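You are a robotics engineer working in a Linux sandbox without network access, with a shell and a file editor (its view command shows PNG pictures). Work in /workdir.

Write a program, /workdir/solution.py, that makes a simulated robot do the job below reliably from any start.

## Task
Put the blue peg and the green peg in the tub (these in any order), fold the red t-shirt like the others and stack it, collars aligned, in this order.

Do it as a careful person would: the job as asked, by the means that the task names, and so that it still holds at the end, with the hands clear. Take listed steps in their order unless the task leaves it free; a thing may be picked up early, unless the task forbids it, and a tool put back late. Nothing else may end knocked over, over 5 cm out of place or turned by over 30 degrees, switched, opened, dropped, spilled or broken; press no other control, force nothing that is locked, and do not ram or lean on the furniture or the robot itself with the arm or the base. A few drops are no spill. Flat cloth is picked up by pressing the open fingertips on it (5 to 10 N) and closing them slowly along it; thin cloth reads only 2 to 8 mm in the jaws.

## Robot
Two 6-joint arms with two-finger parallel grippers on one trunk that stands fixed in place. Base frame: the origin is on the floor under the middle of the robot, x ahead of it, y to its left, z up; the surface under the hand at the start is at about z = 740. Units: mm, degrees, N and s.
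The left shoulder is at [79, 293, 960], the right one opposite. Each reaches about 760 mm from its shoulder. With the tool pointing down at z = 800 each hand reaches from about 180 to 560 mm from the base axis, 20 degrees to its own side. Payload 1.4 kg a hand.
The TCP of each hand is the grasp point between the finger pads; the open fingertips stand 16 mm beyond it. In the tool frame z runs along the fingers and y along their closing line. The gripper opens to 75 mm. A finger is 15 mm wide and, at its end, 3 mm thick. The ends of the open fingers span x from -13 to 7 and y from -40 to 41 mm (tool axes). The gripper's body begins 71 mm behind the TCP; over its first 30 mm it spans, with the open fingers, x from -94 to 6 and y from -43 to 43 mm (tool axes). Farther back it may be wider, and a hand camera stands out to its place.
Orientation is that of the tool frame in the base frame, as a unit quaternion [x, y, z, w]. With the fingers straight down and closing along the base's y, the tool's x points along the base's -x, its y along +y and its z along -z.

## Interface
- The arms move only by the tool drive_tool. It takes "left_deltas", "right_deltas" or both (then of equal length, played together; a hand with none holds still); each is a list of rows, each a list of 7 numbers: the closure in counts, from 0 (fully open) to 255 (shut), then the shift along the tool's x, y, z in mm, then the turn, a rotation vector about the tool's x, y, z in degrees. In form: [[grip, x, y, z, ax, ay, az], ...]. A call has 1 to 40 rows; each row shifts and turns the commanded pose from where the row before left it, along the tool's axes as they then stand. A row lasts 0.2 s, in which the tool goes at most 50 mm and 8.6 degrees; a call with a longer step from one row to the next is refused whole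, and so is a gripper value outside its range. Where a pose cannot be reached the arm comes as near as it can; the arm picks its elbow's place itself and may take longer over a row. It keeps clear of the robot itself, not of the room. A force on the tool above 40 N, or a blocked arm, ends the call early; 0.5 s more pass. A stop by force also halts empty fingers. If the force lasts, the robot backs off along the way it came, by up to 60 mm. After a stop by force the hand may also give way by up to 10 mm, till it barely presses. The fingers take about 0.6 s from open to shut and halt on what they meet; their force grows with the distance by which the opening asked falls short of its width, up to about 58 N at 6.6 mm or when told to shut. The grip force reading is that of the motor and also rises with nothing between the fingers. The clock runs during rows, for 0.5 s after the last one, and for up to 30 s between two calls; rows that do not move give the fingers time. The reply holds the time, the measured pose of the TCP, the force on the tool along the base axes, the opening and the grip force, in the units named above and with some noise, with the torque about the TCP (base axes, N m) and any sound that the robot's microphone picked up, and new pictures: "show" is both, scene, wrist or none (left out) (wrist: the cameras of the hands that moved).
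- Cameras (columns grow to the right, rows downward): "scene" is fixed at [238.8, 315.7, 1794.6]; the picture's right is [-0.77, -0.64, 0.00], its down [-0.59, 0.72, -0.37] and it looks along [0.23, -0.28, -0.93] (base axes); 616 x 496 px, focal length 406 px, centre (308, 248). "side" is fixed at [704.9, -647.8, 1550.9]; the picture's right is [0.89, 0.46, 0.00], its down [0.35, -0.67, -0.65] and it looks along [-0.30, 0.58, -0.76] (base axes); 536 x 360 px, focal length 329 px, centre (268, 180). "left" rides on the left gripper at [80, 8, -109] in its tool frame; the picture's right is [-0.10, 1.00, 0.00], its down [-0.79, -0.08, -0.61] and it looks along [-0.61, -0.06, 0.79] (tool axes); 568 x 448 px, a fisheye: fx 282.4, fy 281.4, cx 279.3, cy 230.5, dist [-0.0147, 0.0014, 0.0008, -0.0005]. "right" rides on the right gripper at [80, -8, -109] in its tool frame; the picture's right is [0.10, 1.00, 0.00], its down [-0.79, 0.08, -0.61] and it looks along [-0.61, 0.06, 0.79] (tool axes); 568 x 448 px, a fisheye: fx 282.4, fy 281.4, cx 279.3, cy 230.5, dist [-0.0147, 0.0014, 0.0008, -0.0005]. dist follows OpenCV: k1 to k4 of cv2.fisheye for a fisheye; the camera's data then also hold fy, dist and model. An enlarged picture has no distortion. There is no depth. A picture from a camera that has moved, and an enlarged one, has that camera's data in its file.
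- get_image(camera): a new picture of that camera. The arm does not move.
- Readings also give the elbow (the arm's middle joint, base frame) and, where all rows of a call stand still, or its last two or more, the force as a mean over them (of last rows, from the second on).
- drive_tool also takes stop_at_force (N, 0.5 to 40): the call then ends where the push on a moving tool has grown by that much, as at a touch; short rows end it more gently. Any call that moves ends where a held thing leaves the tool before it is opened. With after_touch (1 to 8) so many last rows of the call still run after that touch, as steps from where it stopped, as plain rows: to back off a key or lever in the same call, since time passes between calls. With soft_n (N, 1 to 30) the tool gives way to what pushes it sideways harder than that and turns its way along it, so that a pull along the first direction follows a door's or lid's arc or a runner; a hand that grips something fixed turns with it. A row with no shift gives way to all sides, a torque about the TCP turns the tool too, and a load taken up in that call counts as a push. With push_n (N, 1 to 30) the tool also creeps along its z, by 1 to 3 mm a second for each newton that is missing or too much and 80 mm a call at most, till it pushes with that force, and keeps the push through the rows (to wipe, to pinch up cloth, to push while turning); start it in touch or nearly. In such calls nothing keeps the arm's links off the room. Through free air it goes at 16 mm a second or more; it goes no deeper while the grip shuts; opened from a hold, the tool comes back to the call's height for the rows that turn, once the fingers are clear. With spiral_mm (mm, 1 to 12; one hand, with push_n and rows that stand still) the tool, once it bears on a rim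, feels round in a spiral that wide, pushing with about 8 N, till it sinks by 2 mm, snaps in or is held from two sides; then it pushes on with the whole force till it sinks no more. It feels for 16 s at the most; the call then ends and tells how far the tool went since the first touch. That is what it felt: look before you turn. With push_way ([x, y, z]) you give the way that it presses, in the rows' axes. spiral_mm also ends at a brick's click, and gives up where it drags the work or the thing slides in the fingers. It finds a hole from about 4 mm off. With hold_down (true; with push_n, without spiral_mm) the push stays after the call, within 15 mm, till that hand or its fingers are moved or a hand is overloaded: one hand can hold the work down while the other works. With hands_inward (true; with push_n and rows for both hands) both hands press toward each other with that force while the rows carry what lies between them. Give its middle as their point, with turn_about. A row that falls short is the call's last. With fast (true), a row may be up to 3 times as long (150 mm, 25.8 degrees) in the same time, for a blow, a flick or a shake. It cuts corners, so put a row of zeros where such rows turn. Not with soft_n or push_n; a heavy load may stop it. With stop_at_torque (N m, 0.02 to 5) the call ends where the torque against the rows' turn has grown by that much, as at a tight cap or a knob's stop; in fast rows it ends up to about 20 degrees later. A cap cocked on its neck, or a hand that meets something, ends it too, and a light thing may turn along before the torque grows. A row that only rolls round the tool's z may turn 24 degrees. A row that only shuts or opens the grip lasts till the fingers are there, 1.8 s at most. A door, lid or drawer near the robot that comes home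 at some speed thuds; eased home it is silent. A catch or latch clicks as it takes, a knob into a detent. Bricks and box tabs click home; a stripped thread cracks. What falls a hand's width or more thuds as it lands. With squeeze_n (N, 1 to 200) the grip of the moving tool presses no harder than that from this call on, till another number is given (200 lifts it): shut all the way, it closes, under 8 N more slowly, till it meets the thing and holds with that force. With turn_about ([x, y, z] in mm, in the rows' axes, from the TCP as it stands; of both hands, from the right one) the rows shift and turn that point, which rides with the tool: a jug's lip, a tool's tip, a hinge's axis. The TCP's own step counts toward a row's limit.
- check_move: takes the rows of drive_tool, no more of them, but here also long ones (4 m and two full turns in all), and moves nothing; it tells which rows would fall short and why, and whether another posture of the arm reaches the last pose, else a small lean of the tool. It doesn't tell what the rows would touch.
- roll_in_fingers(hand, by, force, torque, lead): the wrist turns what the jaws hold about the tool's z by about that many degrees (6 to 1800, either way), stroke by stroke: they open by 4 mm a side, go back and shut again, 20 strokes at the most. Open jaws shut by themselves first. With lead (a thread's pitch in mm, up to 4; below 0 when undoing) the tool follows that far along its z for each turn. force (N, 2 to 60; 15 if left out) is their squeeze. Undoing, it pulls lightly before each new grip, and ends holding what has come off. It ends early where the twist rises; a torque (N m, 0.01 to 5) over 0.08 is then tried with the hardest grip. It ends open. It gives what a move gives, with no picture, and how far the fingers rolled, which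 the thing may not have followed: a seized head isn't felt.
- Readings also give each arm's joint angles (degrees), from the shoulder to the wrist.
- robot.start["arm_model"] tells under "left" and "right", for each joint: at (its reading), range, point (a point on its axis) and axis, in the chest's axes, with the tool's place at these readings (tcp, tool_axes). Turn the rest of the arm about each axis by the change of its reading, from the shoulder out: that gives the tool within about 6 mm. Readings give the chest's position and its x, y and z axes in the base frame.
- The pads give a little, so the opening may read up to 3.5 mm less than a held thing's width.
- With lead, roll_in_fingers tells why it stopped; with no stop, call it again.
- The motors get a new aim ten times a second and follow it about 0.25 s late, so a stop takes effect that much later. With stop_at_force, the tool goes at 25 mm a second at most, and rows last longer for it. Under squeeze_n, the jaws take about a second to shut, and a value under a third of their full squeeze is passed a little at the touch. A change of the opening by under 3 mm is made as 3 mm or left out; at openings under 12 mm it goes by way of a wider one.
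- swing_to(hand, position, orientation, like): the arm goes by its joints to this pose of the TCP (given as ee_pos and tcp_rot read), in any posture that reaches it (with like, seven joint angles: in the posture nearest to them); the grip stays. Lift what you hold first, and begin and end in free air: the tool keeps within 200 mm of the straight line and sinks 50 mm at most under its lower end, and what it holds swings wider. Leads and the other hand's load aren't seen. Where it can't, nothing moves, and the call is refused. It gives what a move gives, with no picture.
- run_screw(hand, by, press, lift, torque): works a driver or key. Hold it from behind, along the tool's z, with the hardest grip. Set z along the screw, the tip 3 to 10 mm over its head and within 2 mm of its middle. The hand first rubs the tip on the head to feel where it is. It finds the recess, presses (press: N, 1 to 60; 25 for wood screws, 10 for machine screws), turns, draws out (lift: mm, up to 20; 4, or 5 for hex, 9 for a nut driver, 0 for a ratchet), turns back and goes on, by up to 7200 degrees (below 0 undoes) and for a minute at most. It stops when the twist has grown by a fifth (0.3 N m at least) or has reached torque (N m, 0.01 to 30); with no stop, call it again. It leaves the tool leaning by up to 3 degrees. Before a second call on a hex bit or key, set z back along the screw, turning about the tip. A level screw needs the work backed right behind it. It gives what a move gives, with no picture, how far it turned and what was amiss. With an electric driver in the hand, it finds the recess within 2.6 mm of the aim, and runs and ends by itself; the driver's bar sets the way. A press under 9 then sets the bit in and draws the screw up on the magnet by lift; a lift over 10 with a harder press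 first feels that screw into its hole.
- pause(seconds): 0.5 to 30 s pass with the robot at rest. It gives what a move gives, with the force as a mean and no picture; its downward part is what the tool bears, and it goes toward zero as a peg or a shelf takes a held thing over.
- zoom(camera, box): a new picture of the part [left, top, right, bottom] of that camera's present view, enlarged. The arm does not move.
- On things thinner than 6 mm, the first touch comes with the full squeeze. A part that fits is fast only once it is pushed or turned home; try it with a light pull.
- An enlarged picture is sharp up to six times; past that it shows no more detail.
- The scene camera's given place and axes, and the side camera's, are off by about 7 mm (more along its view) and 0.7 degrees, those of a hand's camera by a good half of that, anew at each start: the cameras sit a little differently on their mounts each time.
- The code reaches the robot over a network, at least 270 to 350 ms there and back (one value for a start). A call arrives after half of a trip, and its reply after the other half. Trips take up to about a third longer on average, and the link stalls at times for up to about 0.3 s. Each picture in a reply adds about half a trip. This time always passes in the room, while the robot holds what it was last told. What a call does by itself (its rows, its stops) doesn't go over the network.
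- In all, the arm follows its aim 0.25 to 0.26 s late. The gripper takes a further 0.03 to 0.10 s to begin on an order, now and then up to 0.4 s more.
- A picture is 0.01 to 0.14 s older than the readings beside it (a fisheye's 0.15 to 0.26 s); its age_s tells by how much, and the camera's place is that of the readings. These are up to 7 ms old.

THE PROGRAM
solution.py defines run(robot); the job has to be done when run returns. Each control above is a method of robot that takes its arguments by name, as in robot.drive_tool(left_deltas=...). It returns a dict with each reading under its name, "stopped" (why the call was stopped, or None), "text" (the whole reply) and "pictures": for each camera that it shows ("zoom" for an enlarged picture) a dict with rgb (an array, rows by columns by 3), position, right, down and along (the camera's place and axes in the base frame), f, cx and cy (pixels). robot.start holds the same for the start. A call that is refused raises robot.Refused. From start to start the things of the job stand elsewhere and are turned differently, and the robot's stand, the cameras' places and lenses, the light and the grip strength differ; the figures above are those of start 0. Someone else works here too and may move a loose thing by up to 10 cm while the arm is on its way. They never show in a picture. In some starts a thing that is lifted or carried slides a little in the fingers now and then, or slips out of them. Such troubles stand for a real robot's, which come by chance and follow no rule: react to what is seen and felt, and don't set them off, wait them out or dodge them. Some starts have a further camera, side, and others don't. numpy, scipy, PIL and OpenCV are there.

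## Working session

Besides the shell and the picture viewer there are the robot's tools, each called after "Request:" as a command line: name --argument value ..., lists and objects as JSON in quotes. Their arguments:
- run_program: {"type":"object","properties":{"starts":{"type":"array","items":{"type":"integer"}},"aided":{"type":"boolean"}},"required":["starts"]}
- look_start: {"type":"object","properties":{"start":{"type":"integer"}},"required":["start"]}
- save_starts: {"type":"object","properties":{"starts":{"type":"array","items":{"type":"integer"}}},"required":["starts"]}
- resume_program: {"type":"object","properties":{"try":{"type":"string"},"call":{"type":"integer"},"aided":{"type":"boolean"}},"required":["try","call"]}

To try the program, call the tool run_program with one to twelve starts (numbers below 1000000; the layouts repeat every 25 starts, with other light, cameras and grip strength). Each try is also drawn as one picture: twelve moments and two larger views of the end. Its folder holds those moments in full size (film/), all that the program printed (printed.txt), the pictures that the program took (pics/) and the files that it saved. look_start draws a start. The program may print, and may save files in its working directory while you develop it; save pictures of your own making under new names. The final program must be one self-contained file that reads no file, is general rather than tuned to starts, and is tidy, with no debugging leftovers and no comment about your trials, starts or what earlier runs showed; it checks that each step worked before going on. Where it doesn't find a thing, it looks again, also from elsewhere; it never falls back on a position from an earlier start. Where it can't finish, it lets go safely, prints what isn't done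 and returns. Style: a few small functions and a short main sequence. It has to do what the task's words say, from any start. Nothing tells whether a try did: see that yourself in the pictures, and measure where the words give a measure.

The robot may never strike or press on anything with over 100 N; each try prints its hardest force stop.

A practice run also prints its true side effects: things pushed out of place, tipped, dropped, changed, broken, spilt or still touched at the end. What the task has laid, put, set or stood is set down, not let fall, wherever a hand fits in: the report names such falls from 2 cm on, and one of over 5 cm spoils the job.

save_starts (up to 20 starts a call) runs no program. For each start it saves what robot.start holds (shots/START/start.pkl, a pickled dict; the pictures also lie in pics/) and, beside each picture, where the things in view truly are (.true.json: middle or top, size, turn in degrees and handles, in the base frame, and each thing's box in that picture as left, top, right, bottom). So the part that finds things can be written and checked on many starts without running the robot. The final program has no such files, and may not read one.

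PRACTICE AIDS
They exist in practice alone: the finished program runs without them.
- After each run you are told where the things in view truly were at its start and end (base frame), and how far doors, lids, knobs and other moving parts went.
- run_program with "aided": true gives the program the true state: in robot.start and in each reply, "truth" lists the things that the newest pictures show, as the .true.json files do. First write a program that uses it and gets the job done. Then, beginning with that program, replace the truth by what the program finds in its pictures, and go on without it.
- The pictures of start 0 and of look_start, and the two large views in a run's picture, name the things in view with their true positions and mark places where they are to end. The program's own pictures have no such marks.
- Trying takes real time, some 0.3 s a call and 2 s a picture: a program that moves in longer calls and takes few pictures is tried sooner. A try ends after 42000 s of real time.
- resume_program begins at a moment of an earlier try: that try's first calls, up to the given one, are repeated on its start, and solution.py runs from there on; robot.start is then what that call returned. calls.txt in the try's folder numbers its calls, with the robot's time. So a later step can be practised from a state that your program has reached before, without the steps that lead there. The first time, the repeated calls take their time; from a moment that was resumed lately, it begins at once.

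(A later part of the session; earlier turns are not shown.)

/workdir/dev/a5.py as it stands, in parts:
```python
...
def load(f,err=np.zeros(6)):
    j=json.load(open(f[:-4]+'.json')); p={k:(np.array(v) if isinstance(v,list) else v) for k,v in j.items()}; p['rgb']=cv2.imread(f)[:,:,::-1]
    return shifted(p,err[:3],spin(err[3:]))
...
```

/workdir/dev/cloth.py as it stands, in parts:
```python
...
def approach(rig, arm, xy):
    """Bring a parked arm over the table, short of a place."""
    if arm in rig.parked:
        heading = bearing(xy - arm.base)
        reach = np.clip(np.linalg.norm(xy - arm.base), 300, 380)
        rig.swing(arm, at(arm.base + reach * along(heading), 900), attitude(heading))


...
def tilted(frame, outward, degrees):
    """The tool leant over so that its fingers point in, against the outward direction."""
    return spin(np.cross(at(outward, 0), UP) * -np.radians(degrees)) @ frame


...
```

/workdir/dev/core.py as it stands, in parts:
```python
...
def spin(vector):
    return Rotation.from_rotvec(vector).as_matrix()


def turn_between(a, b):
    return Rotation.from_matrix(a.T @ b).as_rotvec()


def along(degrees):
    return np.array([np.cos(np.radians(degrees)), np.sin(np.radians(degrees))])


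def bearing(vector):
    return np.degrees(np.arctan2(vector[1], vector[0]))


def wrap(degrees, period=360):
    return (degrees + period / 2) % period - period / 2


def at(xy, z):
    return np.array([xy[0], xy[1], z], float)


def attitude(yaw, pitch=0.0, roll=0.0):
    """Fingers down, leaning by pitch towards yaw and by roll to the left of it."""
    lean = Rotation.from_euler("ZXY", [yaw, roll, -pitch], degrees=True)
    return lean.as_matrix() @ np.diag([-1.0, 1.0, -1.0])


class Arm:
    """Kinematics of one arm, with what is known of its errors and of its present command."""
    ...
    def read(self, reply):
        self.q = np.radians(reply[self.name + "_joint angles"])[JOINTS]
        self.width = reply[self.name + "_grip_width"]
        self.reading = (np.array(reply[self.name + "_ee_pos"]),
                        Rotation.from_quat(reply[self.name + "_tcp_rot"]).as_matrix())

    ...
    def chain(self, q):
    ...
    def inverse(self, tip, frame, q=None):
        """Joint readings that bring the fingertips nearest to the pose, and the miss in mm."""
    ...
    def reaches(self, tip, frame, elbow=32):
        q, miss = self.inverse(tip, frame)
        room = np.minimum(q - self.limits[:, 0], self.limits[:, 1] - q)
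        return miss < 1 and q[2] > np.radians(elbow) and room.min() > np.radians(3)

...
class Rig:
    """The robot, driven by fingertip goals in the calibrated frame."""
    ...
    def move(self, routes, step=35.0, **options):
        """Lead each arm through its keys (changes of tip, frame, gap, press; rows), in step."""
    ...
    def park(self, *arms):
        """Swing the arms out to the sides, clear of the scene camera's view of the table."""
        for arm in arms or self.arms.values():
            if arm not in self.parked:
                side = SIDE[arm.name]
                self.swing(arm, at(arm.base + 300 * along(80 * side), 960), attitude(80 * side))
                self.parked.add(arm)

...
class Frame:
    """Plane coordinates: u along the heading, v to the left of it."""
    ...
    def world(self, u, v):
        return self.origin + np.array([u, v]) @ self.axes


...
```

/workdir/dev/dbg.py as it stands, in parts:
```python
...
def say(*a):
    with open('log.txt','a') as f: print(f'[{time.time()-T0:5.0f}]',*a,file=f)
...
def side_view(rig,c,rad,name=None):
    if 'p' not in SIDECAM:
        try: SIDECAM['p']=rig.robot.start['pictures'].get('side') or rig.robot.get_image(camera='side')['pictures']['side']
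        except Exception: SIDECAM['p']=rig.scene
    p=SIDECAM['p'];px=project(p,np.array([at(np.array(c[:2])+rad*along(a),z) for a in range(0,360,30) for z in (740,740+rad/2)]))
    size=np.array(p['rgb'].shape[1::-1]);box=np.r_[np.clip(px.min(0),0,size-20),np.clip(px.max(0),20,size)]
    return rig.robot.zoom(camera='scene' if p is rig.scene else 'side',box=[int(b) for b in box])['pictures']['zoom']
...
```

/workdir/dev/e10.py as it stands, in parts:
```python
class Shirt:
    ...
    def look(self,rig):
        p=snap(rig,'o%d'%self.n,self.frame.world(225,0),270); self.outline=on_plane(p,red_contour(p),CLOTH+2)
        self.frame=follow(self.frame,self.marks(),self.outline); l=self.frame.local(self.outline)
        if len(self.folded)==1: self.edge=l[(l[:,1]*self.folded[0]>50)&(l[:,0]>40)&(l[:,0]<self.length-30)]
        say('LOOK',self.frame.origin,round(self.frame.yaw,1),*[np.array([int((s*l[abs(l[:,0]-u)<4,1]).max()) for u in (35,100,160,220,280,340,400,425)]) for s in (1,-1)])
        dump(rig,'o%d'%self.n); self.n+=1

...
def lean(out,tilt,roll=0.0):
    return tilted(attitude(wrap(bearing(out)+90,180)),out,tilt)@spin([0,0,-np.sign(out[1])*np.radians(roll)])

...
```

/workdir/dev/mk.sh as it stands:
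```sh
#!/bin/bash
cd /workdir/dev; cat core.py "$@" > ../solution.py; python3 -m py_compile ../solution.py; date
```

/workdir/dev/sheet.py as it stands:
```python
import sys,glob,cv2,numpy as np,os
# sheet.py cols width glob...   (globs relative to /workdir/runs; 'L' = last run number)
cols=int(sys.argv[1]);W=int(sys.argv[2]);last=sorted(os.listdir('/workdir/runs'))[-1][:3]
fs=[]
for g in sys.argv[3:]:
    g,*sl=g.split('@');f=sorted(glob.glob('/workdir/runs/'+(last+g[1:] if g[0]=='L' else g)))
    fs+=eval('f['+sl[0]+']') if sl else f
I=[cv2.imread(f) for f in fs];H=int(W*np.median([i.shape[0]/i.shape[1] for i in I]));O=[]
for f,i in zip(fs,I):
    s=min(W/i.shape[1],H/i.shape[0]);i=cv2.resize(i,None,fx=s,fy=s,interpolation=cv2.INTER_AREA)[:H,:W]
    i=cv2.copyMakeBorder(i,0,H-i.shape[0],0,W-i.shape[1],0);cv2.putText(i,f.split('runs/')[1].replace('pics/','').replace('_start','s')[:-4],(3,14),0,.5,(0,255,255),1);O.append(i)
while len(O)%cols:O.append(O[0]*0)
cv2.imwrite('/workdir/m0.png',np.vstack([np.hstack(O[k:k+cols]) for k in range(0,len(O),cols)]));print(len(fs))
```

```bash
cd /workdir/dev && cat > t1.py <<'E'
import pickle,sys,json,glob
exec(open('core.py').read()); exec(open('dbg.py').read()); exec(open('cloth.py').read()); exec(open('e10.py').read())
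st=pickle.load(open('/workdir/shots/8/start.pkl','rb'))
R=Arm('right',st);L=Arm('left',st)
piles={}
for n in range(13):
    for f in glob.glob(f'/workdir/shots/{n}/pics/*.true.json'):
        for t in json.load(open(f))['things']:
            if 'folded' in t['name']: piles.setdefault(n,{})[t['name'][7:10]]=(t['centre'],t['yaw']+90)
for n,t in piles.items():
    print(n,t)
    if 'yel' not in t: continue
    c,yaw=t['yel']; P=Frame(c[:2],yaw)
    for splay in (0,10,20):
        out=along(yaw+90+splay); s=''
        for tilt in (45,55,65,75):
            q,m=L.inverse(at(P.world(0,65),795),lean(out,tilt)); s+=f' | {tilt}: miss {m:4.1f} el {np.degrees(q[2]):3.0f} j5 {np.degrees(q[3]):3.0f} j7 {np.degrees(q[5]):4.0f}'
        print('   L splay',splay,s)
    print('   R',[max([t for t in range(10,70,2) if R.reaches(at(P.world(0,-65),795),lean(along(yaw-90+sp),t))],default=0) for sp in (20,0,-20,-35)])
E
python3 t1.py
```

```text
0 {'yel': ([339.0, -402.0, 771.0], 4.0), 'blu': ([352.0, -407.0, 750.0], 1.0)}
   L splay 0  | 45: miss  6.2 el   7 j5  39 j7   70 | 55: miss  0.1 el  45 j5   7 j7   73 | 65: miss  0.1 el  58 j5 -15 j7   77 | 75: miss  0.0 el  62 j5 -33 j7   82
   L splay 10  | 45: miss  0.1 el  36 j5  23 j7   79 | 55: miss  0.1 el  58 j5  -2 j7   81 | 65: miss  0.1 el  68 j5 -23 j7   83 | 75: miss  0.0 el  72 j5 -40 j7   85
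   L splay 20  | 45: miss  0.0 el  48 j5  16 j7   87 | 55: miss  0.1 el  65 j5  -7 j7   88 | 65: miss  0.0 el  74 j5 -27 j7   88 | 75: miss  0.0 el  77 j5 -44 j7   89
   R [34, 40, 54, 68]
1 {'yel': ([276.0, -421.0, 771.0], -1.0), 'blu': ([287.0, -430.0, 750.0], -3.0)}
   L splay 0  | 45: miss  3.3 el  14 j5  36 j7   70 | 55: miss  0.0 el  47 j5   6 j7   73 | 65: miss  0.0 el  59 j5 -15 j7   77 | 75: miss  0.1 el  64 j5 -34 j7   82
   L splay 10  | 45: miss  0.1 el  39 j5  21 j7   79 | 55: miss  0.0 el  60 j5  -3 j7   80 | 65: miss  0.0 el  69 j5 -23 j7   83 | 75: miss  0.1 el  73 j5 -41 j7   85
   L splay 20  | 45: miss  0.0 el  50 j5  15 j7   87 | 55: miss  0.0 el  66 j5  -8 j7   88 | 65: miss  0.0 el  75 j5 -28 j7   88 | 75: miss  0.0 el  79 j5 -45 j7   89
   R [40, 46, 56, 68]
2 {'yel': ([298.0, -392.0, 771.0], 3.0), 'blu': ([310.0, -398.0, 750.0], 1.0)}
   L splay 0  | 45: miss  0.1 el  46 j5  20 j7   71 | 55: miss  0.0 el  63 j5  -3 j7   74 | 65: miss  0.0 el  72 j5 -23 j7   78 | 75: miss  0.0 el  75 j5 -41 j7   82
   L splay 10  | 45: miss  0.1 el  57 j5  12 j7   80 | 55: miss  0.0 el  72 j5 -10 j7   82 | 65: miss  0.1 el  80 j5 -29 j7   84 | 75: miss  0.0 el  83 j5 -47 j7   86
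   L splay 20  | 45: miss  0.1 el  64 j5   8 j7   89 | 55: miss  0.1 el  77 j5 -14 j7   89 | 65: miss  0.0 el  85 j5 -33 j7   89 | 75: miss  0.1 el  87 j5 -50 j7   90
   R [40, 48, 58, 68]
3 {'yel': ([355.0, -392.0, 771.0], 20.0), 'blu': ([368.0, -393.0, 750.0], 17.0)}
   L splay 0  | 45: miss  0.0 el  49 j5  15 j7   84 | 55: miss  0.1 el  66 j5  -7 j7   85 | 65: miss  0.0 el  75 j5 -27 j7   86 | 75: miss  0.0 el  78 j5 -45 j7   88
   L splay 10  | 45: miss  0.0 el  55 j5  12 j7   93 | 55: miss  0.0 el  70 j5 -10 j7   92 | 65: miss  0.0 el  79 j5 -30 j7   92 | 75: miss  0.1 el  82 j5 -47 j7   91
   L splay 20  | 45: miss  0.0 el  57 j5  12 j7  102 | 55: miss  0.0 el  71 j5  -9 j7  100 | 65: miss  0.0 el  80 j5 -29 j7   97 | 75: miss  0.0 el  82 j5 -47 j7   95
   R [28, 32, 42, 54]
4 {'yel': ([289.0, -352.0, 771.0], 10.0), 'blu': ([302.0, -351.0, 750.0], 7.0)}
   L splay 0  | 45: miss  0.0 el  76 j5   3 j7   77 | 55: miss  0.0 el  87 j5 -17 j7   79 | 65: miss  0.0 el  94 j5 -37 j7   82 | 75: miss  0.0 el  96 j5 -55 j7   85
   L splay 10  | 45: miss  0.0 el  82 j5  -1 j7   86 | 55: miss  0.0 el  92 j5 -21 j7   87 | 65: miss  0.1 el  99 j5 -41 j7   88 | 75: miss  0.0 el 101 j5 -59 j7   88
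   L splay 20  | 45: miss  0.0 el  84 j5  -3 j7   95 | 55: miss  0.0 el  95 j5 -23 j7   94 | 65: miss  0.0 el 101 j5 -42 j7   93 | 75: miss  0.1 el 103 j5 -60 j7   92
   R [44, 50, 62, 68]
5 {'yel': ([272.0, -333.0, 771.0], -2.0), 'blu': ([282.0, -344.0, 750.0], -5.0)}
   L splay 0  | 45: miss  0.0 el  74 j5   8 j7   66 | 55: miss  0.0 el  85 j5 -12 j7   69 | 65: miss  0.1 el  92 j5 -31 j7   73 | 75: miss  0.1 el  94 j5 -50 j7   79
   L splay 10  | 45: miss  0.0 el  83 j5   0 j7   75 | 55: miss  0.1 el  93 j5 -20 j7   77 | 65: miss  0.0 el  99 j5 -39 j7   80 | 75: miss  0.0 el 101 j5 -57 j7   84
   L splay 20  | 45: miss  0.1 el  88 j5  -4 j7   84 | 55: miss  0.0 el  98 j5 -24 j7   85 | 65: miss  0.0 el 104 j5 -44 j7   86 | 75: miss  0.0 el 106 j5 -62 j7   88
   R [54, 62, 68, 68]
7 {'yel': ([319.0, -392.0, 771.0], 0.0), 'blu': ([330.0, -400.0, 750.0], -2.0)}
   L splay 0  | 45: miss  0.1 el  21 j5  34 j7   67 | 55: miss  0.0 el  51 j5   5 j7   70 | 65: miss  0.0 el  62 j5 -16 j7   75 | 75: miss  0.0 el  66 j5 -35 j7   80
   L splay 10  | 45: miss  0.1 el  46 j5  18 j7   76 | 55: miss  0.0 el  64 j5  -5 j7   78 | 65: miss  0.0 el  73 j5 -24 j7   81 | 75: miss  0.0 el  76 j5 -42 j7   84
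   L splay 20  | 45: miss  0.1 el  56 j5  12 j7   85 | 55: miss  0.0 el  71 j5 -10 j7   85 | 65: miss  0.0 el  79 j5 -30 j7   87 | 75: miss  0.0 el  82 j5 -47 j7   88
   R [38, 46, 60, 68]
8 {'yel': ([291.0, -449.0, 771.0], 12.0), 'blu': ([305.0, -448.0, 750.0], 10.0)}
   L splay 0  | 45: miss  9.5 el  24 j5  28 j7   82 | 55: miss  0.0 el  44 j5   4 j7   83 | 65: miss  0.0 el  58 j5 -18 j7   85 | 75: miss  0.0 el  62 j5 -35 j7   87
   L splay 10  | 45: miss  0.1 el  18 j5  31 j7   91 | 55: miss  0.0 el  52 j5  -1 j7   91 | 65: miss  0.0 el  64 j5 -21 j7   90 | 75: miss  0.1 el  68 j5 -39 j7   90
   L splay 20  | 45: miss  0.1 el  29 j5  26 j7  100 | 55: miss  0.0 el  55 j5  -1 j7   98 | 65: miss  0.0 el  65 j5 -21 j7   96 | 75: miss  0.0 el  69 j5 -39 j7   94
   R [32, 34, 42, 52]
9 {'yel': ([311.0, -453.0, 771.0], -2.0)}
   L splay 0  | 45: miss 45.9 el   2 j5  40 j7   69 | 55: miss 26.1 el   7 j5  26 j7   72 | 65: miss  7.0 el  22 j5   5 j7   75 | 75: miss  0.1 el  22 j5 -11 j7   81
   L splay 10  | 45: miss 32.1 el   9 j5  35 j7   77 | 55: miss  5.0 el  19 j5  18 j7   79 | 65: miss  0.0 el  40 j5  -7 j7   81 | 75: miss  0.0 el  47 j5 -26 j7   85
   L splay 20  | 45: miss 19.5 el  25 j5  26 j7   85 | 55: miss  0.1 el  35 j5   9 j7   86 | 65: miss  0.0 el  52 j5 -15 j7   87 | 75: miss  0.0 el  57 j5 -33 j7   88
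   R [32, 38, 50, 64]
10 {'yel': ([342.0, -431.0, 771.0], 6.0), 'blu': ([356.0, -434.0, 750.0], 4.0)}
   L splay 0  | 45: miss 26.5 el   2 j5  40 j7   73 | 55: miss  1.1 el  14 j5  22 j7   75 | 65: miss  0.0 el  44 j5  -8 j7   79 | 75: miss  0.0 el  50 j5 -27 j7   83
   L splay 10  | 45: miss 13.3 el   2 j5  39 j7   82 | 55: miss  0.1 el  42 j5   5 j7   83 | 65: miss  0.0 el  56 j5 -17 j7   85 | 75: miss  0.0 el  61 j5 -34 j7   87
   L splay 20  | 45: miss  1.7 el  14 j5  33 j7   90 | 55: miss  0.0 el  51 j5   0 j7   90 | 65: miss  0.1 el  62 j5 -21 j7   90 | 75: miss  0.0 el  66 j5 -38 j7   90
   R [30, 34, 46, 60]
11 {'yel': ([327.0, -391.0, 771.0], 11.0), 'blu': ([340.0, -390.0, 750.0], 8.0)}
   L splay 0  | 45: miss  0.1 el  49 j5  17 j7   77 | 55: miss  0.0 el  66 j5  -6 j7   79 | 65: miss  0.1 el  74 j5 -26 j7   82 | 75: miss  0.0 el  78 j5 -43 j7   85
   L splay 10  | 45: miss  0.1 el  58 j5  11 j7   86 | 55: miss  0.0 el  72 j5 -11 j7   86 | 65: miss  0.0 el  80 j5 -30 j7   87 | 75: miss  0.0 el  83 j5 -48 j7   88
   L splay 20  | 45: miss  0.0 el  62 j5   9 j7   95 | 55: miss  0.0 el  76 j5 -13 j7   94 | 65: miss  0.0 el  83 j5 -32 j7   93 | 75: miss  0.0 el  86 j5 -49 j7   92
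   R [34, 40, 52, 64]
12 {'yel': ([290.0, -488.0, 771.0], 23.0), 'blu': ([302.0, -491.0, 750.0], 20.0)}
   L splay 0  | 45: miss 29.5 el  34 j5  18 j7   94 | 55: miss  6.8 el   7 j5  22 j7   93 | 65: miss  0.0 el  39 j5  -8 j7   92 | 75: miss  0.1 el  47 j5 -27 j7   91
   L splay 10  | 45: miss 31.3 el   2 j5  38 j7  102 | 55: miss  4.7 el  19 j5  17 j7  100 | 65: miss  0.1 el  41 j5  -8 j7   98 | 75: miss  0.0 el  48 j5 -27 j7   95
   L splay 20  | 45: miss 36.1 el   7 j5  38 j7  111 | 55: miss 11.5 el  25 j5  17 j7  108 | 65: miss  0.1 el  34 j5  -2 j7  104 | 75: miss  0.1 el  43 j5 -22 j7   99
   R [28, 28, 30, 36]
```

```bash
cd /workdir/dev && cat > e11.py <<'E'
def lean(out,tilt,roll=0.0):
    return tilted(attitude(wrap(bearing(out)+90,180)),out,tilt)@spin([0,0,-np.sign(out[1])*np.radians(roll)])
def probe(rig,routes):
    d={}
    for arm,poses in routes.items():
        p,R=arm.command; rows=[]
        for tip,fr in poses:
            q,miss=arm.inverse(tip,fr)
            if miss>2: return 'IK'
            tcp,ax=arm.chain(q)[:2]
            rows.append([0,*(R.T@(tcp-p)).tolist(),*np.degrees(turn_between(R,ax)).tolist()]); p,R=tcp,ax
        d[arm.name+'_deltas']=rows
    return rig.robot.check_move(**d)['text']

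def experiment(robot):
    import re
    rig=Rig(robot); L,R=rig.left,rig.right; rig.park()
    approach(rig,L,np.array([450,150.])); approach(rig,R,np.array([450,-150.]))
    rig.move({L:[dict(tip=at([420,65],860),frame=lean(along(90),65))],R:[dict(tip=at([420,-65],860),frame=lean(along(-90),60))]})
    side_view(rig,[350,0],350)
    say(probe(rig,{L:[(at([400,65],830),lean(along(90),65))]}))
    for name,c,yaw in ((1,(276,-421),-1),(5,(272,-333),-2),(4,(289,-352),10),(8,(291,-449),12),(12,(290,-488),23),(3,(355,-392),20),(9,(311,-453),-2),('x',(260,-380),15)):
        P=Frame(c,yaw); say('--',name)
        for splay,tilt,roll in ((0,65,0),(0,58,0),(10,65,0),(-10,65,0),(0,72,0),(0,65,-15),(10,65,-15)):
            fl=lean(along(yaw+90+splay),tilt,roll); tr=max(t for t in range(10,50,2) if R.reaches(at(P.world(0,-65),830),lean(along(yaw-90),t))); fr=lean(along(yaw-90),tr)
            ds=[40,30,20,10,0,-10,-20,-30]
            while ds and L.inverse(at(P.world(ds[0],65),795),fl)[1]>2: ds.pop(0)
            if not ds: say((splay,tilt,roll),'IK'); continue
            pl=[(at(P.world(ds[0],65)+[40,80],850),fl),(at(P.world(ds[0],65),850),fl)]+[(at(P.world(d,65),795),fl) for d in ds]
            pr=[(at(P.world(0,-65)+[40,80],830),fr),(at(P.world(0,-65),830),fr)]+[(at(P.world(min(d,0),-65),795),fr) for d in ds]
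            t=probe(rig,{L:pl,R:pr}); m=re.findall(r'(left|right)[^;]*?row (\d+): ([^;]*)',t)
            say((splay,tilt,roll),tr,ds[0],t[:230].replace('\n',' '))
    P=Frame((291,-449),12)
    rig.move({L:[dict(tip=at(P.world(20,65),850),frame=lean(along(102),65))],R:[dict(tip=at(P.world(20,-65),850),frame=lean(along(-78),28))]})
    side_view(rig,[300,-300],350); rig.look(np.array([300,-300.]),350)
E
./mk.sh dbg.py cloth.py e11.py
```

```text
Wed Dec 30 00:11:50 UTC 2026
```

Request:
run_program --starts '[183]'

```text
start 183: the program ran to its end; ended at 38 s after 63 calls; force stops 0; side effects: none; picture: runs/013_start183/film.png
truly, at the start (base frame, mm): blue peg middle [493.0, 428.0, 747.0], turned 6.0 degrees; peg tub top [552.0, -446.0, 744.0], turned -110.0 degrees; green peg middle [461.0, 305.0, 747.0], turned -68.0 degrees; red t-shirt middle [426.0, -4.0, 742.0], its own corners (two of the hem, then the upper outer ends) [[647.0, 176.0, 742.0], [667.0, -156.0, 742.0], [327.0, -263.0, 743.0], [296.0, 240.0, 743.0]], the middle of its top edge [223.0, -17.0, 742.0], 100% lying open; black key stem middle [320.0, 795.0, 764.0], turned -90.0 degrees; brass contact rail middle [385.0, 777.0, 755.0], turned -90.0 degrees; folded yellow t-shirt middle [291.0, -449.0, 771.0], turned -78.0 degrees; folded blue t-shirt middle [305.0, -448.0, 750.0], turned -80.0 degrees; black key stem middle [320.0, 830.0, 764.0], turned -90.0 degrees
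truly, at the end (base frame, mm): blue peg middle [493.0, 428.0, 747.0], turned 6.0 degrees; peg tub top [552.0, -446.0, 744.0], turned -110.0 degrees; green peg middle [461.0, 305.0, 747.0], turned -68.0 degrees; red t-shirt middle [426.0, -4.0, 742.0], its own corners (two of the hem, then the upper outer ends) [[647.0, 176.0, 742.0], [667.0, -156.0, 742.0], [327.0, -263.0, 743.0], [296.0, 240.0, 743.0]], the middle of its top edge [223.0, -17.0, 742.0], 100% lying open; folded yellow t-shirt middle [291.0, -449.0, 771.0], turned -78.0 degrees; folded blue t-shirt middle [305.0, -448.0, 750.0], turned -80.0 degrees; white test plug middle [380.0, -640.0, 746.0], turned -90.0 degrees; white test lead middle [262.0, -664.0, 743.0]; white test plug middle [380.0, -688.0, 746.0], turned -90.0 degrees; red test plug middle [380.0, -742.0, 746.0], turned -90.0 degrees; tub middle [552.0, -446.0, 765.0], turned -110.0 degrees; red test lead middle [262.0, -766.0, 743.0]
```

```bash
cd /workdir/dev && cut -c8-200 ../runs/013_start183/log.txt | head -90; python3 sheet.py 3 600 'L_start183/pics/*zoom.png'
```

```text
   11.1  l goal [420.  65. 860.] off [-4.8  0.8 -6.5] rot [-1.6  0.6 -0.6] F [0.3 0.  2.2] w 75.0 
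   11.1  r goal [420. -65. 860.] off [-5.   0.3 -4.5] rot [1.6 0.7 0.4] F [-1.2  0.1  2.1] w 75.0 
 every row is in reach
 -- 1
 (0, 65, 0) 42 40 left hand would fall short: row 9, 10 (row 9: the arm would meet the robot's body; short by 7.0 mm and 0.0 degrees; no clear posture reaches the last pose from here)
 (0, 58, 0) 42 40 left hand would fall short: row 9, 10 (row 9: the arm would meet the robot's body; short by 4.0 mm and 0.0 degrees; no clear posture reaches the last pose from here)
 (10, 65, 0) 42 40 left hand would fall short: row 7, 8, 9, 10 (row 7: the arm would meet the robot's body; short by 8.0 mm and 0.0 degrees; no clear posture reaches the last pose from here)
 (-10, 65, 0) 42 30 every row is in reach
 (0, 72, 0) 42 40 left hand would fall short: row 9, 10 (row 9: the arm would meet the robot's body; short by 7.0 mm and 0.0 degrees; no clear posture reaches the last pose from here; it does w
 (0, 65, -15) 42 40 left hand would fall short: row 9, 10 (row 9: the arm would meet the robot's body; short by 4.0 mm and 0.0 degrees; no clear posture reaches the last pose from here; it does
 (10, 65, -15) 42 40 left hand would fall short: row 7, 8, 9, 10 (row 7: the arm would meet the robot's body; short by 6.0 mm and 0.0 degrees; no clear posture reaches the last pose from here; 
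 -- 5
 (0, 65, 0) 48 40 left hand would fall short: row 9, 10 (row 9: the arm would meet the robot's body; short by 8.0 mm and 0.0 degrees; no clear posture reaches the last pose from here; it does w
 (0, 58, 0) 48 40 left hand would fall short: row 9, 10 (row 9: the arm would meet the robot's body; short by 5.0 mm and 0.0 degrees; no clear posture reaches the last pose from here; it does w
 (10, 65, 0) 48 40 left hand would fall short: row 7, 8, 9, 10 (row 7: the arm would meet the robot's body; short by 8.0 mm and 0.0 degrees; no clear posture reaches the last pose from here; it
 (-10, 65, 0) 48 40 every row is in reach
 (0, 72, 0) 48 40 left hand would fall short: row 9, 10 (row 9: the arm would meet the robot's body; short by 8.0 mm and 0.0 degrees; no clear posture reaches the last pose from here; it does w
 (0, 65, -15) 48 40 left hand would fall short: row 9, 10 (row 9: the arm would meet the robot's body; short by 4.0 mm and 0.0 degrees; no clear posture reaches the last pose from here; it does
 (10, 65, -15) 48 40 left hand would fall short: row 7, 8, 9, 10 (row 7: the arm would meet the robot's body; short by 7.0 mm and 0.0 degrees; no clear posture reaches the last pose from here; 
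 -- 4
 (0, 65, 0) 46 40 left hand would fall short: row 7, 8, 9, 10 (row 7: the arm would meet the robot's body; short by 10.0 mm and 0.0 degrees; no clear posture reaches the last pose from here; it
 (0, 58, 0) 46 40 left hand would fall short: row 7, 8, 9, 10 (row 7: the arm would meet the robot's body; short by 7.0 mm and 0.0 degrees; no clear posture reaches the last pose from here; it 
 (10, 65, 0) 46 40 left hand would fall short: row 5, 6, 7, 8, 9, 10 (row 5: the arm would meet the robot's body; short by 6.0 mm and 0.0 degrees; no clear posture reaches the last pose from he
 (-10, 65, 0) 46 40 left hand would fall short: row 9, 10 (row 9: the arm would meet the robot's body; short by 9.0 mm and 0.0 degrees; no clear posture reaches the last pose from here; it does
 (0, 72, 0) 46 40 left hand would fall short: row 7, 8, 9, 10 (row 7: the arm would meet the robot's body; short by 11.0 mm and 0.0 degrees; no clear posture reaches the last pose from here; it
 (0, 65, -15) 46 40 left hand would fall short: row 7, 8, 9, 10 (row 7: the arm would meet the robot's body; short by 7.0 mm and 0.0 degrees; no clear posture reaches the last pose from here; i
 (10, 65, -15) 46 40 left hand would fall short: row 5, 6, 7, 8, 9, 10 (row 5: the arm would meet the robot's body; short by 7.0 mm and 0.0 degrees; no clear posture reaches the last pose from 
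 -- 8
 (0, 65, 0) 30 40 left hand would fall short: row 7, 8, 9, 10 (row 7: the arm would meet the robot's body; short by 13.0 mm and 0.0 degrees; no clear posture reaches the last pose from here)
 (0, 58, 0) 30 40 left hand would fall short: row 7, 8, 9, 10 (row 7: the arm would meet the robot's body; short by 10.0 mm and 0.0 degrees; no clear posture reaches the last pose from here)
 (10, 65, 0) 30 40 left hand would fall short: row 5, 6, 7, 8, 9, 10 (row 5: the arm would meet the robot's body; short by 9.0 mm and 0.0 degrees; no clear posture reaches the last pose from he
 (-10, 65, 0) 30 40 left hand would fall short: row 9, 10 (row 9: the arm would meet the robot's body; short by 13.0 mm and 0.0 degrees; no clear posture reaches the last pose from here)
 (0, 72, 0) 30 40 left hand would fall short: row 6, 7, 8, 9, 10 (row 6: the arm would meet the robot's body; short by 5.0 mm and 0.0 degrees; no clear posture reaches the last pose from here; 
 (0, 65, -15) 30 40 left hand would fall short: row 7, 8, 9, 10 (row 7: the arm would meet the robot's body; short by 11.0 mm and 0.0 degrees; no clear posture reaches the last pose from here; 
 (10, 65, -15) 30 40 left hand would fall short: row 5, 6, 7, 8, 9, 10 (row 5: the arm would meet the robot's body; short by 11.0 mm and 0.0 degrees; no clear posture reaches the last pose from
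 -- 12
 (0, 65, 0) 24 40 left hand would fall short: row 3, 4, 5, 6, 7, 8, 9, 10 (row 3: the arm would meet the robot's body; short by 26.0 mm and 0.0 degrees; no clear posture reaches the last pose f
 (0, 58, 0) 24 40 IK
 (10, 65, 0) 24 40 left hand would fall short: row 3, 4, 5, 6, 7, 8, 9, 10 (row 3: the arm would meet the robot's body; short by 31.0 mm and 0.0 degrees; no clear posture reaches the last pose 
 (-10, 65, 0) 24 40 left hand would fall short: row 5, 6, 7, 8, 9, 10 (row 5: the arm would meet the robot's body; short by 9.0 mm and 0.0 degrees; no clear posture reaches the last pose from h
 (0, 72, 0) 24 40 left hand would fall short: row 3, 4, 5, 6, 7, 8, 9, 10 (row 3: the arm would meet the robot's body; short by 43.0 mm and 0.0 degrees; no clear posture reaches the last pose f
 (0, 65, -15) 24 40 left hand would fall short: row 3, 4, 5, 6, 7, 8, 9, 10 (row 3: the arm would meet the robot's body; short by 48.0 mm and 0.0 degrees; no clear posture reaches the last pose
 (10, 65, -15) 24 40 left hand would fall short: row 3, 4, 5, 6, 7, 8, 9, 10 (row 3: the arm would meet the robot's body; short by 50.0 mm and 0.0 degrees; no clear posture reaches the last pos
 -- 3
 (0, 65, 0) 28 40 every row is in reach
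 (0, 58, 0) 28 40 every row is in reach
 (10, 65, 0) 28 40 left hand would fall short: row 10 (row 10: the arm would meet the robot's body; short by 13.0 mm and 0.0 degrees; no clear posture reaches the last pose from here; it does w
 (-10, 65, 0) 28 40 every row is in reach
 (0, 72, 0) 28 40 every row is in reach
 (0, 65, -15) 28 40 every row is in reach
 (10, 65, -15) 28 40 left hand would fall short: row 9, 10 (row 9: the arm would meet the robot's body; short by 4.0 mm and 0.0 degrees; no clear posture reaches the last pose from here; it doe
 -- 9
 (0, 65, 0) 34 -10 every row is in reach
 (0, 58, 0) IK
 (10, 65, 0) 34 30 every row is in reach
 (-10, 65, 0) IK
 (0, 72, 0) 34 0 every row is in reach
 (0, 65, -15) 34 -20 every row is in reach
 (10, 65, -15) 34 20 every row is in reach
 -- x
 (0, 65, 0) 42 40 left hand would fall short: row 3, 4, 5, 6, 7, 8, 9, 10 (row 3: the arm would meet the robot's body; short by 29.0 mm and 0.0 degrees; no clear posture reaches the last pose f
 (0, 58, 0) 42 40 left hand would fall short: row 3, 4, 5, 6, 7, 8, 9, 10 (row 3: the arm would meet the robot's body; short by 14.0 mm and 0.0 degrees; no clear posture reaches the last pose f
 (10, 65, 0) 42 40 left hand would fall short: row 3, 4, 5, 6, 7, 8, 9, 10 (row 3: the arm would meet the robot's body; short by 32.0 mm and 0.0 degrees; no clear posture reaches the last pose 
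 (-10, 65, 0) 42 40 left hand would fall short: row 4, 5, 6, 7, 8, 9, 10 (row 4: the arm would meet the robot's body; short by 6.0 mm and 0.0 degrees; no clear posture reaches the last pose fro
 (0, 72, 0) 42 40 left hand would fall short: row 3, 4, 5, 6, 7, 8, 9, 10 (row 3: the arm would meet the robot's body; short by 44.0 mm and 0.0 degrees; no clear posture reaches the last pose f
 (0, 65, -15) 42 40 left hand would fall short: row 3, 4, 5, 6, 7, 8, 9, 10 (row 3: the arm would meet the robot's body; short by 49.0 mm and 0.0 degrees; no clear posture reaches the last pose
 (10, 65, -15) 42 40 left hand would fall short: row 3, 4, 5, 6, 7, 8, 9, 10 (row 3: the arm would meet the robot's body; short by 51.0 mm and 0.0 degrees; no clear posture reaches the last pos
   36.6  l goal [ 297.  -381.3  850. ] off [-2.6 -2.4 11.2] rot [1.6 0.6 0.6] F [-5.   8.2  2.4] w 75.0 
   36.6  r goal [ 324.1 -508.4  850. ] off [ 2.2 -1.   1.7] rot [ 0.4 -0.8  0.1] F [-5.2  5.5  0.1] w 75.0 
3
```

View /workdir/m0.png

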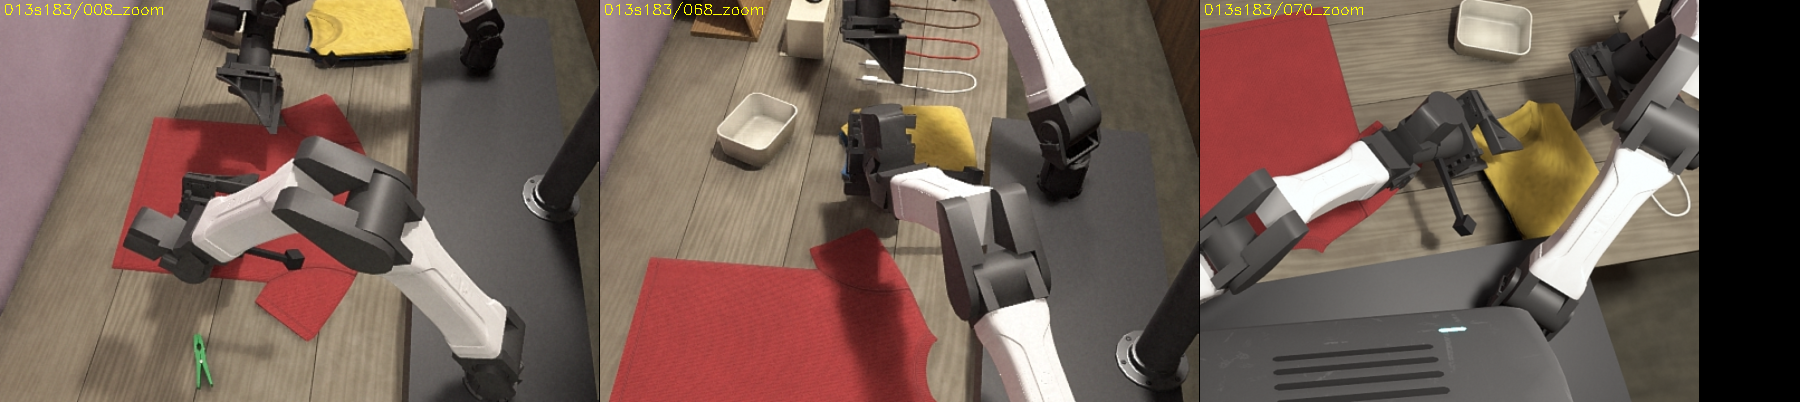

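```bash
cd /workdir/dev && for s in 108 33 183; do grep -A60 'shoulders' ../runs/012_start$s/log.txt | grep -E 'should|hem|shut|lift|lay|feel|slide' | cut -c8-150 | head -17; echo; done; python3 sheet.py 4 480 '012_start108/pics/*zoom.png@-11:-7' '012_start183/pics/*zoom.png@-10:-6' '012_start8/pics/*zoom.png@-10:-6'
```

```text
 shoulders [96.2 95.4]
  152.4 feel l goal [268.8  96.1 761. ] off [ 5.1 -0.8 -7.3] rot [-1.1 -0.5  1.5] F [-1.5 -0.3  3.2] w 38.4 
  152.4 feel r goal [ 284.2 -117.8  761. ] off [2.6 0.1 1. ] rot [ 0.3 -0.  -1. ] F [-3.4 -1.1  8.7] w 38.4 
  156.2 slide l goal [258.6  43.1 755.7] off [0.9 2.4 0.2] rot [ 0.3 -0.2 -0.8] F [ 2.6  3.5 -0.4] w 38.4 
  156.2 slide r goal [266.5 -66.7 764. ] off [ 0.8 -3.2 -0.9] rot [ 0.1 -0.2  0.7] F [ 3.7 -2.9 -3. ] w 38.7 
  159.6 shut l goal [260.   50.1 739.7] off [ 2.9 -2.7  0.4] rot [ 0.4 -0.1  1.1] F [-2.7  0.2  3.1] w 3.3 
  159.6 shut r goal [268.9 -73.5 748. ] off [ 2.6  3.  -0.2] rot [-0.4 -0.  -1.3] F [-3.7  1.1  2.7] w 4.2 
  163.4 lift l goal [263.5  58.2 995. ] off [-1.6 -1.1  4.5] rot [0.4 0.3 3.3] F [-0.7 -0.6 -2.8] w 3.3 
  163.4 lift r goal [273.5 -81.  995. ] off [-1.6  1.1  0. ] rot [ 0.1 -0.3 -2.7] F [-0.2  1.1 -2.8] w 3.9 
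 hem 258.7352530944915
  168.4 lay l goal [458.7  72.2 770. ] off [ 1.3 -3.5  6.5] rot [0.2 1.6 1.3] F [-4.6 -1.2  3. ] w 3.0 
  168.4 lay r goal [468.7 -67.  770. ] off [2.  3.1 8.4] rot [-0.8  1.9 -1.4] F [-4.4 -0.2  3. ] w 3.9 
  189.4 feel r goal [ 401.2 -113.3  766. ] off [0.5 1.5 0.9] rot [0.1 0.  0.1] F [-4.7  0.9  6.7] w 50.7 
  193.1 slide r goal [401.7 -57.3 768.8] off [ 3.2 -7.4 -1.1] rot [-0.4 -0.6  1.4] F [ 3.3 -6.   0.8] w 50.7 
  196.0 shut r goal [401.6 -64.8 750.3] off [1.5 1.3 1.9] rot [-0.6 -0.  -1.2] F [-2.3  0.1  4. ] w 8.1 
  205.1 lay r goal [ 272.1 -446.8  875.6] off [-0.4  4.3 -1.1] rot [-1.2  0.5 -0.3] F [-3.7  4.5 -2.4] w 6.0 
  209.0 lay r goal [ 290.  -516.6  804.9] off [-0.7  4.8 -0.2] rot [-0.8  0.4 -0.4] F [-2.6  4.9  2.3] w 6.0 

 shoulders [101.6 108.9]
  150.5 feel l goal [267.1 117.  761. ] off [ 4.5 -0.6 -6.6] rot [-0.6 -0.2  2.3] F [-4.6 -2.2  5.3] w 40.2 
  150.5 feel r goal [ 272.3 -116.3  761. ] off [2.3 0.8 2.2] rot [-0.4 -0.3 -0.6] F [-4.7 -1.4 10.3] w 38.5 
  154.1 slide l goal [255.7  70.4 755.5] off [1.  0.5 2. ] rot [ 0.6 -0.4 -0.1] F [ 2.9  1.4 -2.7] w 40.6 
  154.1 slide r goal [258.9 -70.2 764.2] off [ 0.8 -2.3  0.2] rot [ 0.2 -0.4  0.7] F [ 3.  -1.9 -3. ] w 38.8 
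  157.6 shut l goal [257.4  77.3 739.5] off [-0.9 -1.9  0.6] rot [ 0.1  0.6 -0.3] F [-1.5 -2.2  3.7] w 3.1 
  157.6 shut r goal [260.9 -77.1 748.3] off [2.7 3.1 0.8] rot [-0.8 -0.  -1.5] F [-1.5  1.   3. ] w 4.2 
  161.3 lift l goal [259.7  85.4 995. ] off [-2.2 -1.3  1.3] rot [-0.4 -0.   1.5] F [-0.5 -2.  -3.2] w 2.8 
  161.3 lift r goal [263.5 -85.  995. ] off [-0.8  2.4  2.1] rot [ 0.2  0.2 -1.6] F [-0.1  2.4 -1.6] w 3.8 
 hem 280.7800393839803
  166.8 lay l goal [461.5  89.9 770. ] off [ 1.1 -7.4  7.1] rot [-0.1  2.2  1.6] F [-5.1 -2.2  1.8] w 2.8 
  166.8 lay r goal [465.3 -80.5 770. ] off [1.9 7.6 9.3] rot [-0.2  2.7 -1.4] F [-5.   2.4  4.3] w 3.8 
  187.7 feel r goal [ 387.7 -125.9  766. ] off [1.7 0.6 2. ] rot [-0.1  0.1  0.6] F [-3.1 -1.5  7.6] w 50.0 
  191.3 slide r goal [392.9 -70.2 768.9] off [ 1.3 -2.2  0.9] rot [-0.3 -0.3  0.4] F [ 0.9 -1.   3.5] w 50.4 
  194.1 shut r goal [392.2 -77.6 750.4] off [0.9 1.3 1. ] rot [-0.4  0.2 -1.1] F [-3.7  0.2  3.4] w 5.6 
  203.2 lay r goal [ 273.4 -451.1  887.4] off [-0.   5.2 -1.6] rot [-0.9  0.2 -0.1] F [-4.7  4.  -0.7] w 4.9 
  207.3 lay r goal [ 292.6 -533.   804.9] off [0.7 5.  1.2] rot [-0.7  0.1 -0.3] F [-1.4  3.2  2. ] w 4.9 

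 shoulders [20.  22.5] [83.  88.9]
  153.0 feel l goal [262.2  77.4 744.8] off [ 0.1  1.9 -3.3] rot [-0.3  0.4 -0.4] F [-0.5  1.5  7.8] w 56.3 
  153.0 feel r goal [272.5 -94.2 744.8] off [-0.3 -1.4 -0.2] rot [ 0.1  0.2 -0.1] F [-0.2 -1.7 10.9] w 55.9 
  156.4 shut l goal [290.2  78.7 741.5] off [-5.2 -3.   0.7] rot [ 1.2 -0.2 -0. ] F [-4.4  0.8  3.6] w 3.6 
  156.4 shut r goal [300.4 -92.9 744.7] off [-5.6  3.1  1.7] rot [-1.4 -0.3 -0.1] F [-5.1 -0.8  3.6] w 4.0 
  160.0 lift l goal [ 279.8   86.2 1015. ] off [ 1.1 -4.1  1.3] rot [-0.7 -0.8  1.5] F [-0.8 -1.6 -3. ] w 3.6 
  160.0 lift r goal [ 290.8 -101.4 1015. ] off [0.6 3.6 2.7] rot [ 0.4 -0.8 -1. ] F [-0.5  1.7 -2.9] w 4.0 
 hem 242.50004222936053
  165.2 lay l goal [410.7  92.1 770. ] off [ 3.  -5.  -0.6] rot [-0.4 -0.4  1.2] F [-6.   1.4  0.4] w 3.6 
  165.2 lay r goal [421.6 -95.5 770. ] off [0.3 6.6 1.1] rot [ 0.  -0.9 -1.2] F [-6.  -0.8  1.5] w 4.0 
  184.2 feel r goal [ 370. -115.  766.] off [ 0.7  1.7 -0.7] rot [0.1 0.1 0.3] F [-3.8  0.3  5.9] w 49.8 
  187.8 slide r goal [365.6 -59.2 766.3] off [-0.2 -1.7  0.6] rot [-0.9 -0.2  0.8] F [ 4.3 -1.6 -3.1] w 50.0 
  190.6 shut r goal [366.2 -66.7 747.7] off [0.2 2.7 2.3] rot [-0.3  0.4 -0.4] F [-2.5  0.6  2.5] w 7.6 
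  199.5 lay r goal [ 271.1 -441.7  910.6] off [-1.6  4.6 -0.4] rot [-0.7  0.6 -0.1] F [-3.8  4.  -2. ] w 7.3 
  203.5 lay r goal [ 286.6 -503.1  805.3] off [ 0.4 -0.1  2.6] rot [ 0.3  0.4 -0.4] F [-2.8  3.5  1.6] w 7.3 

12
```

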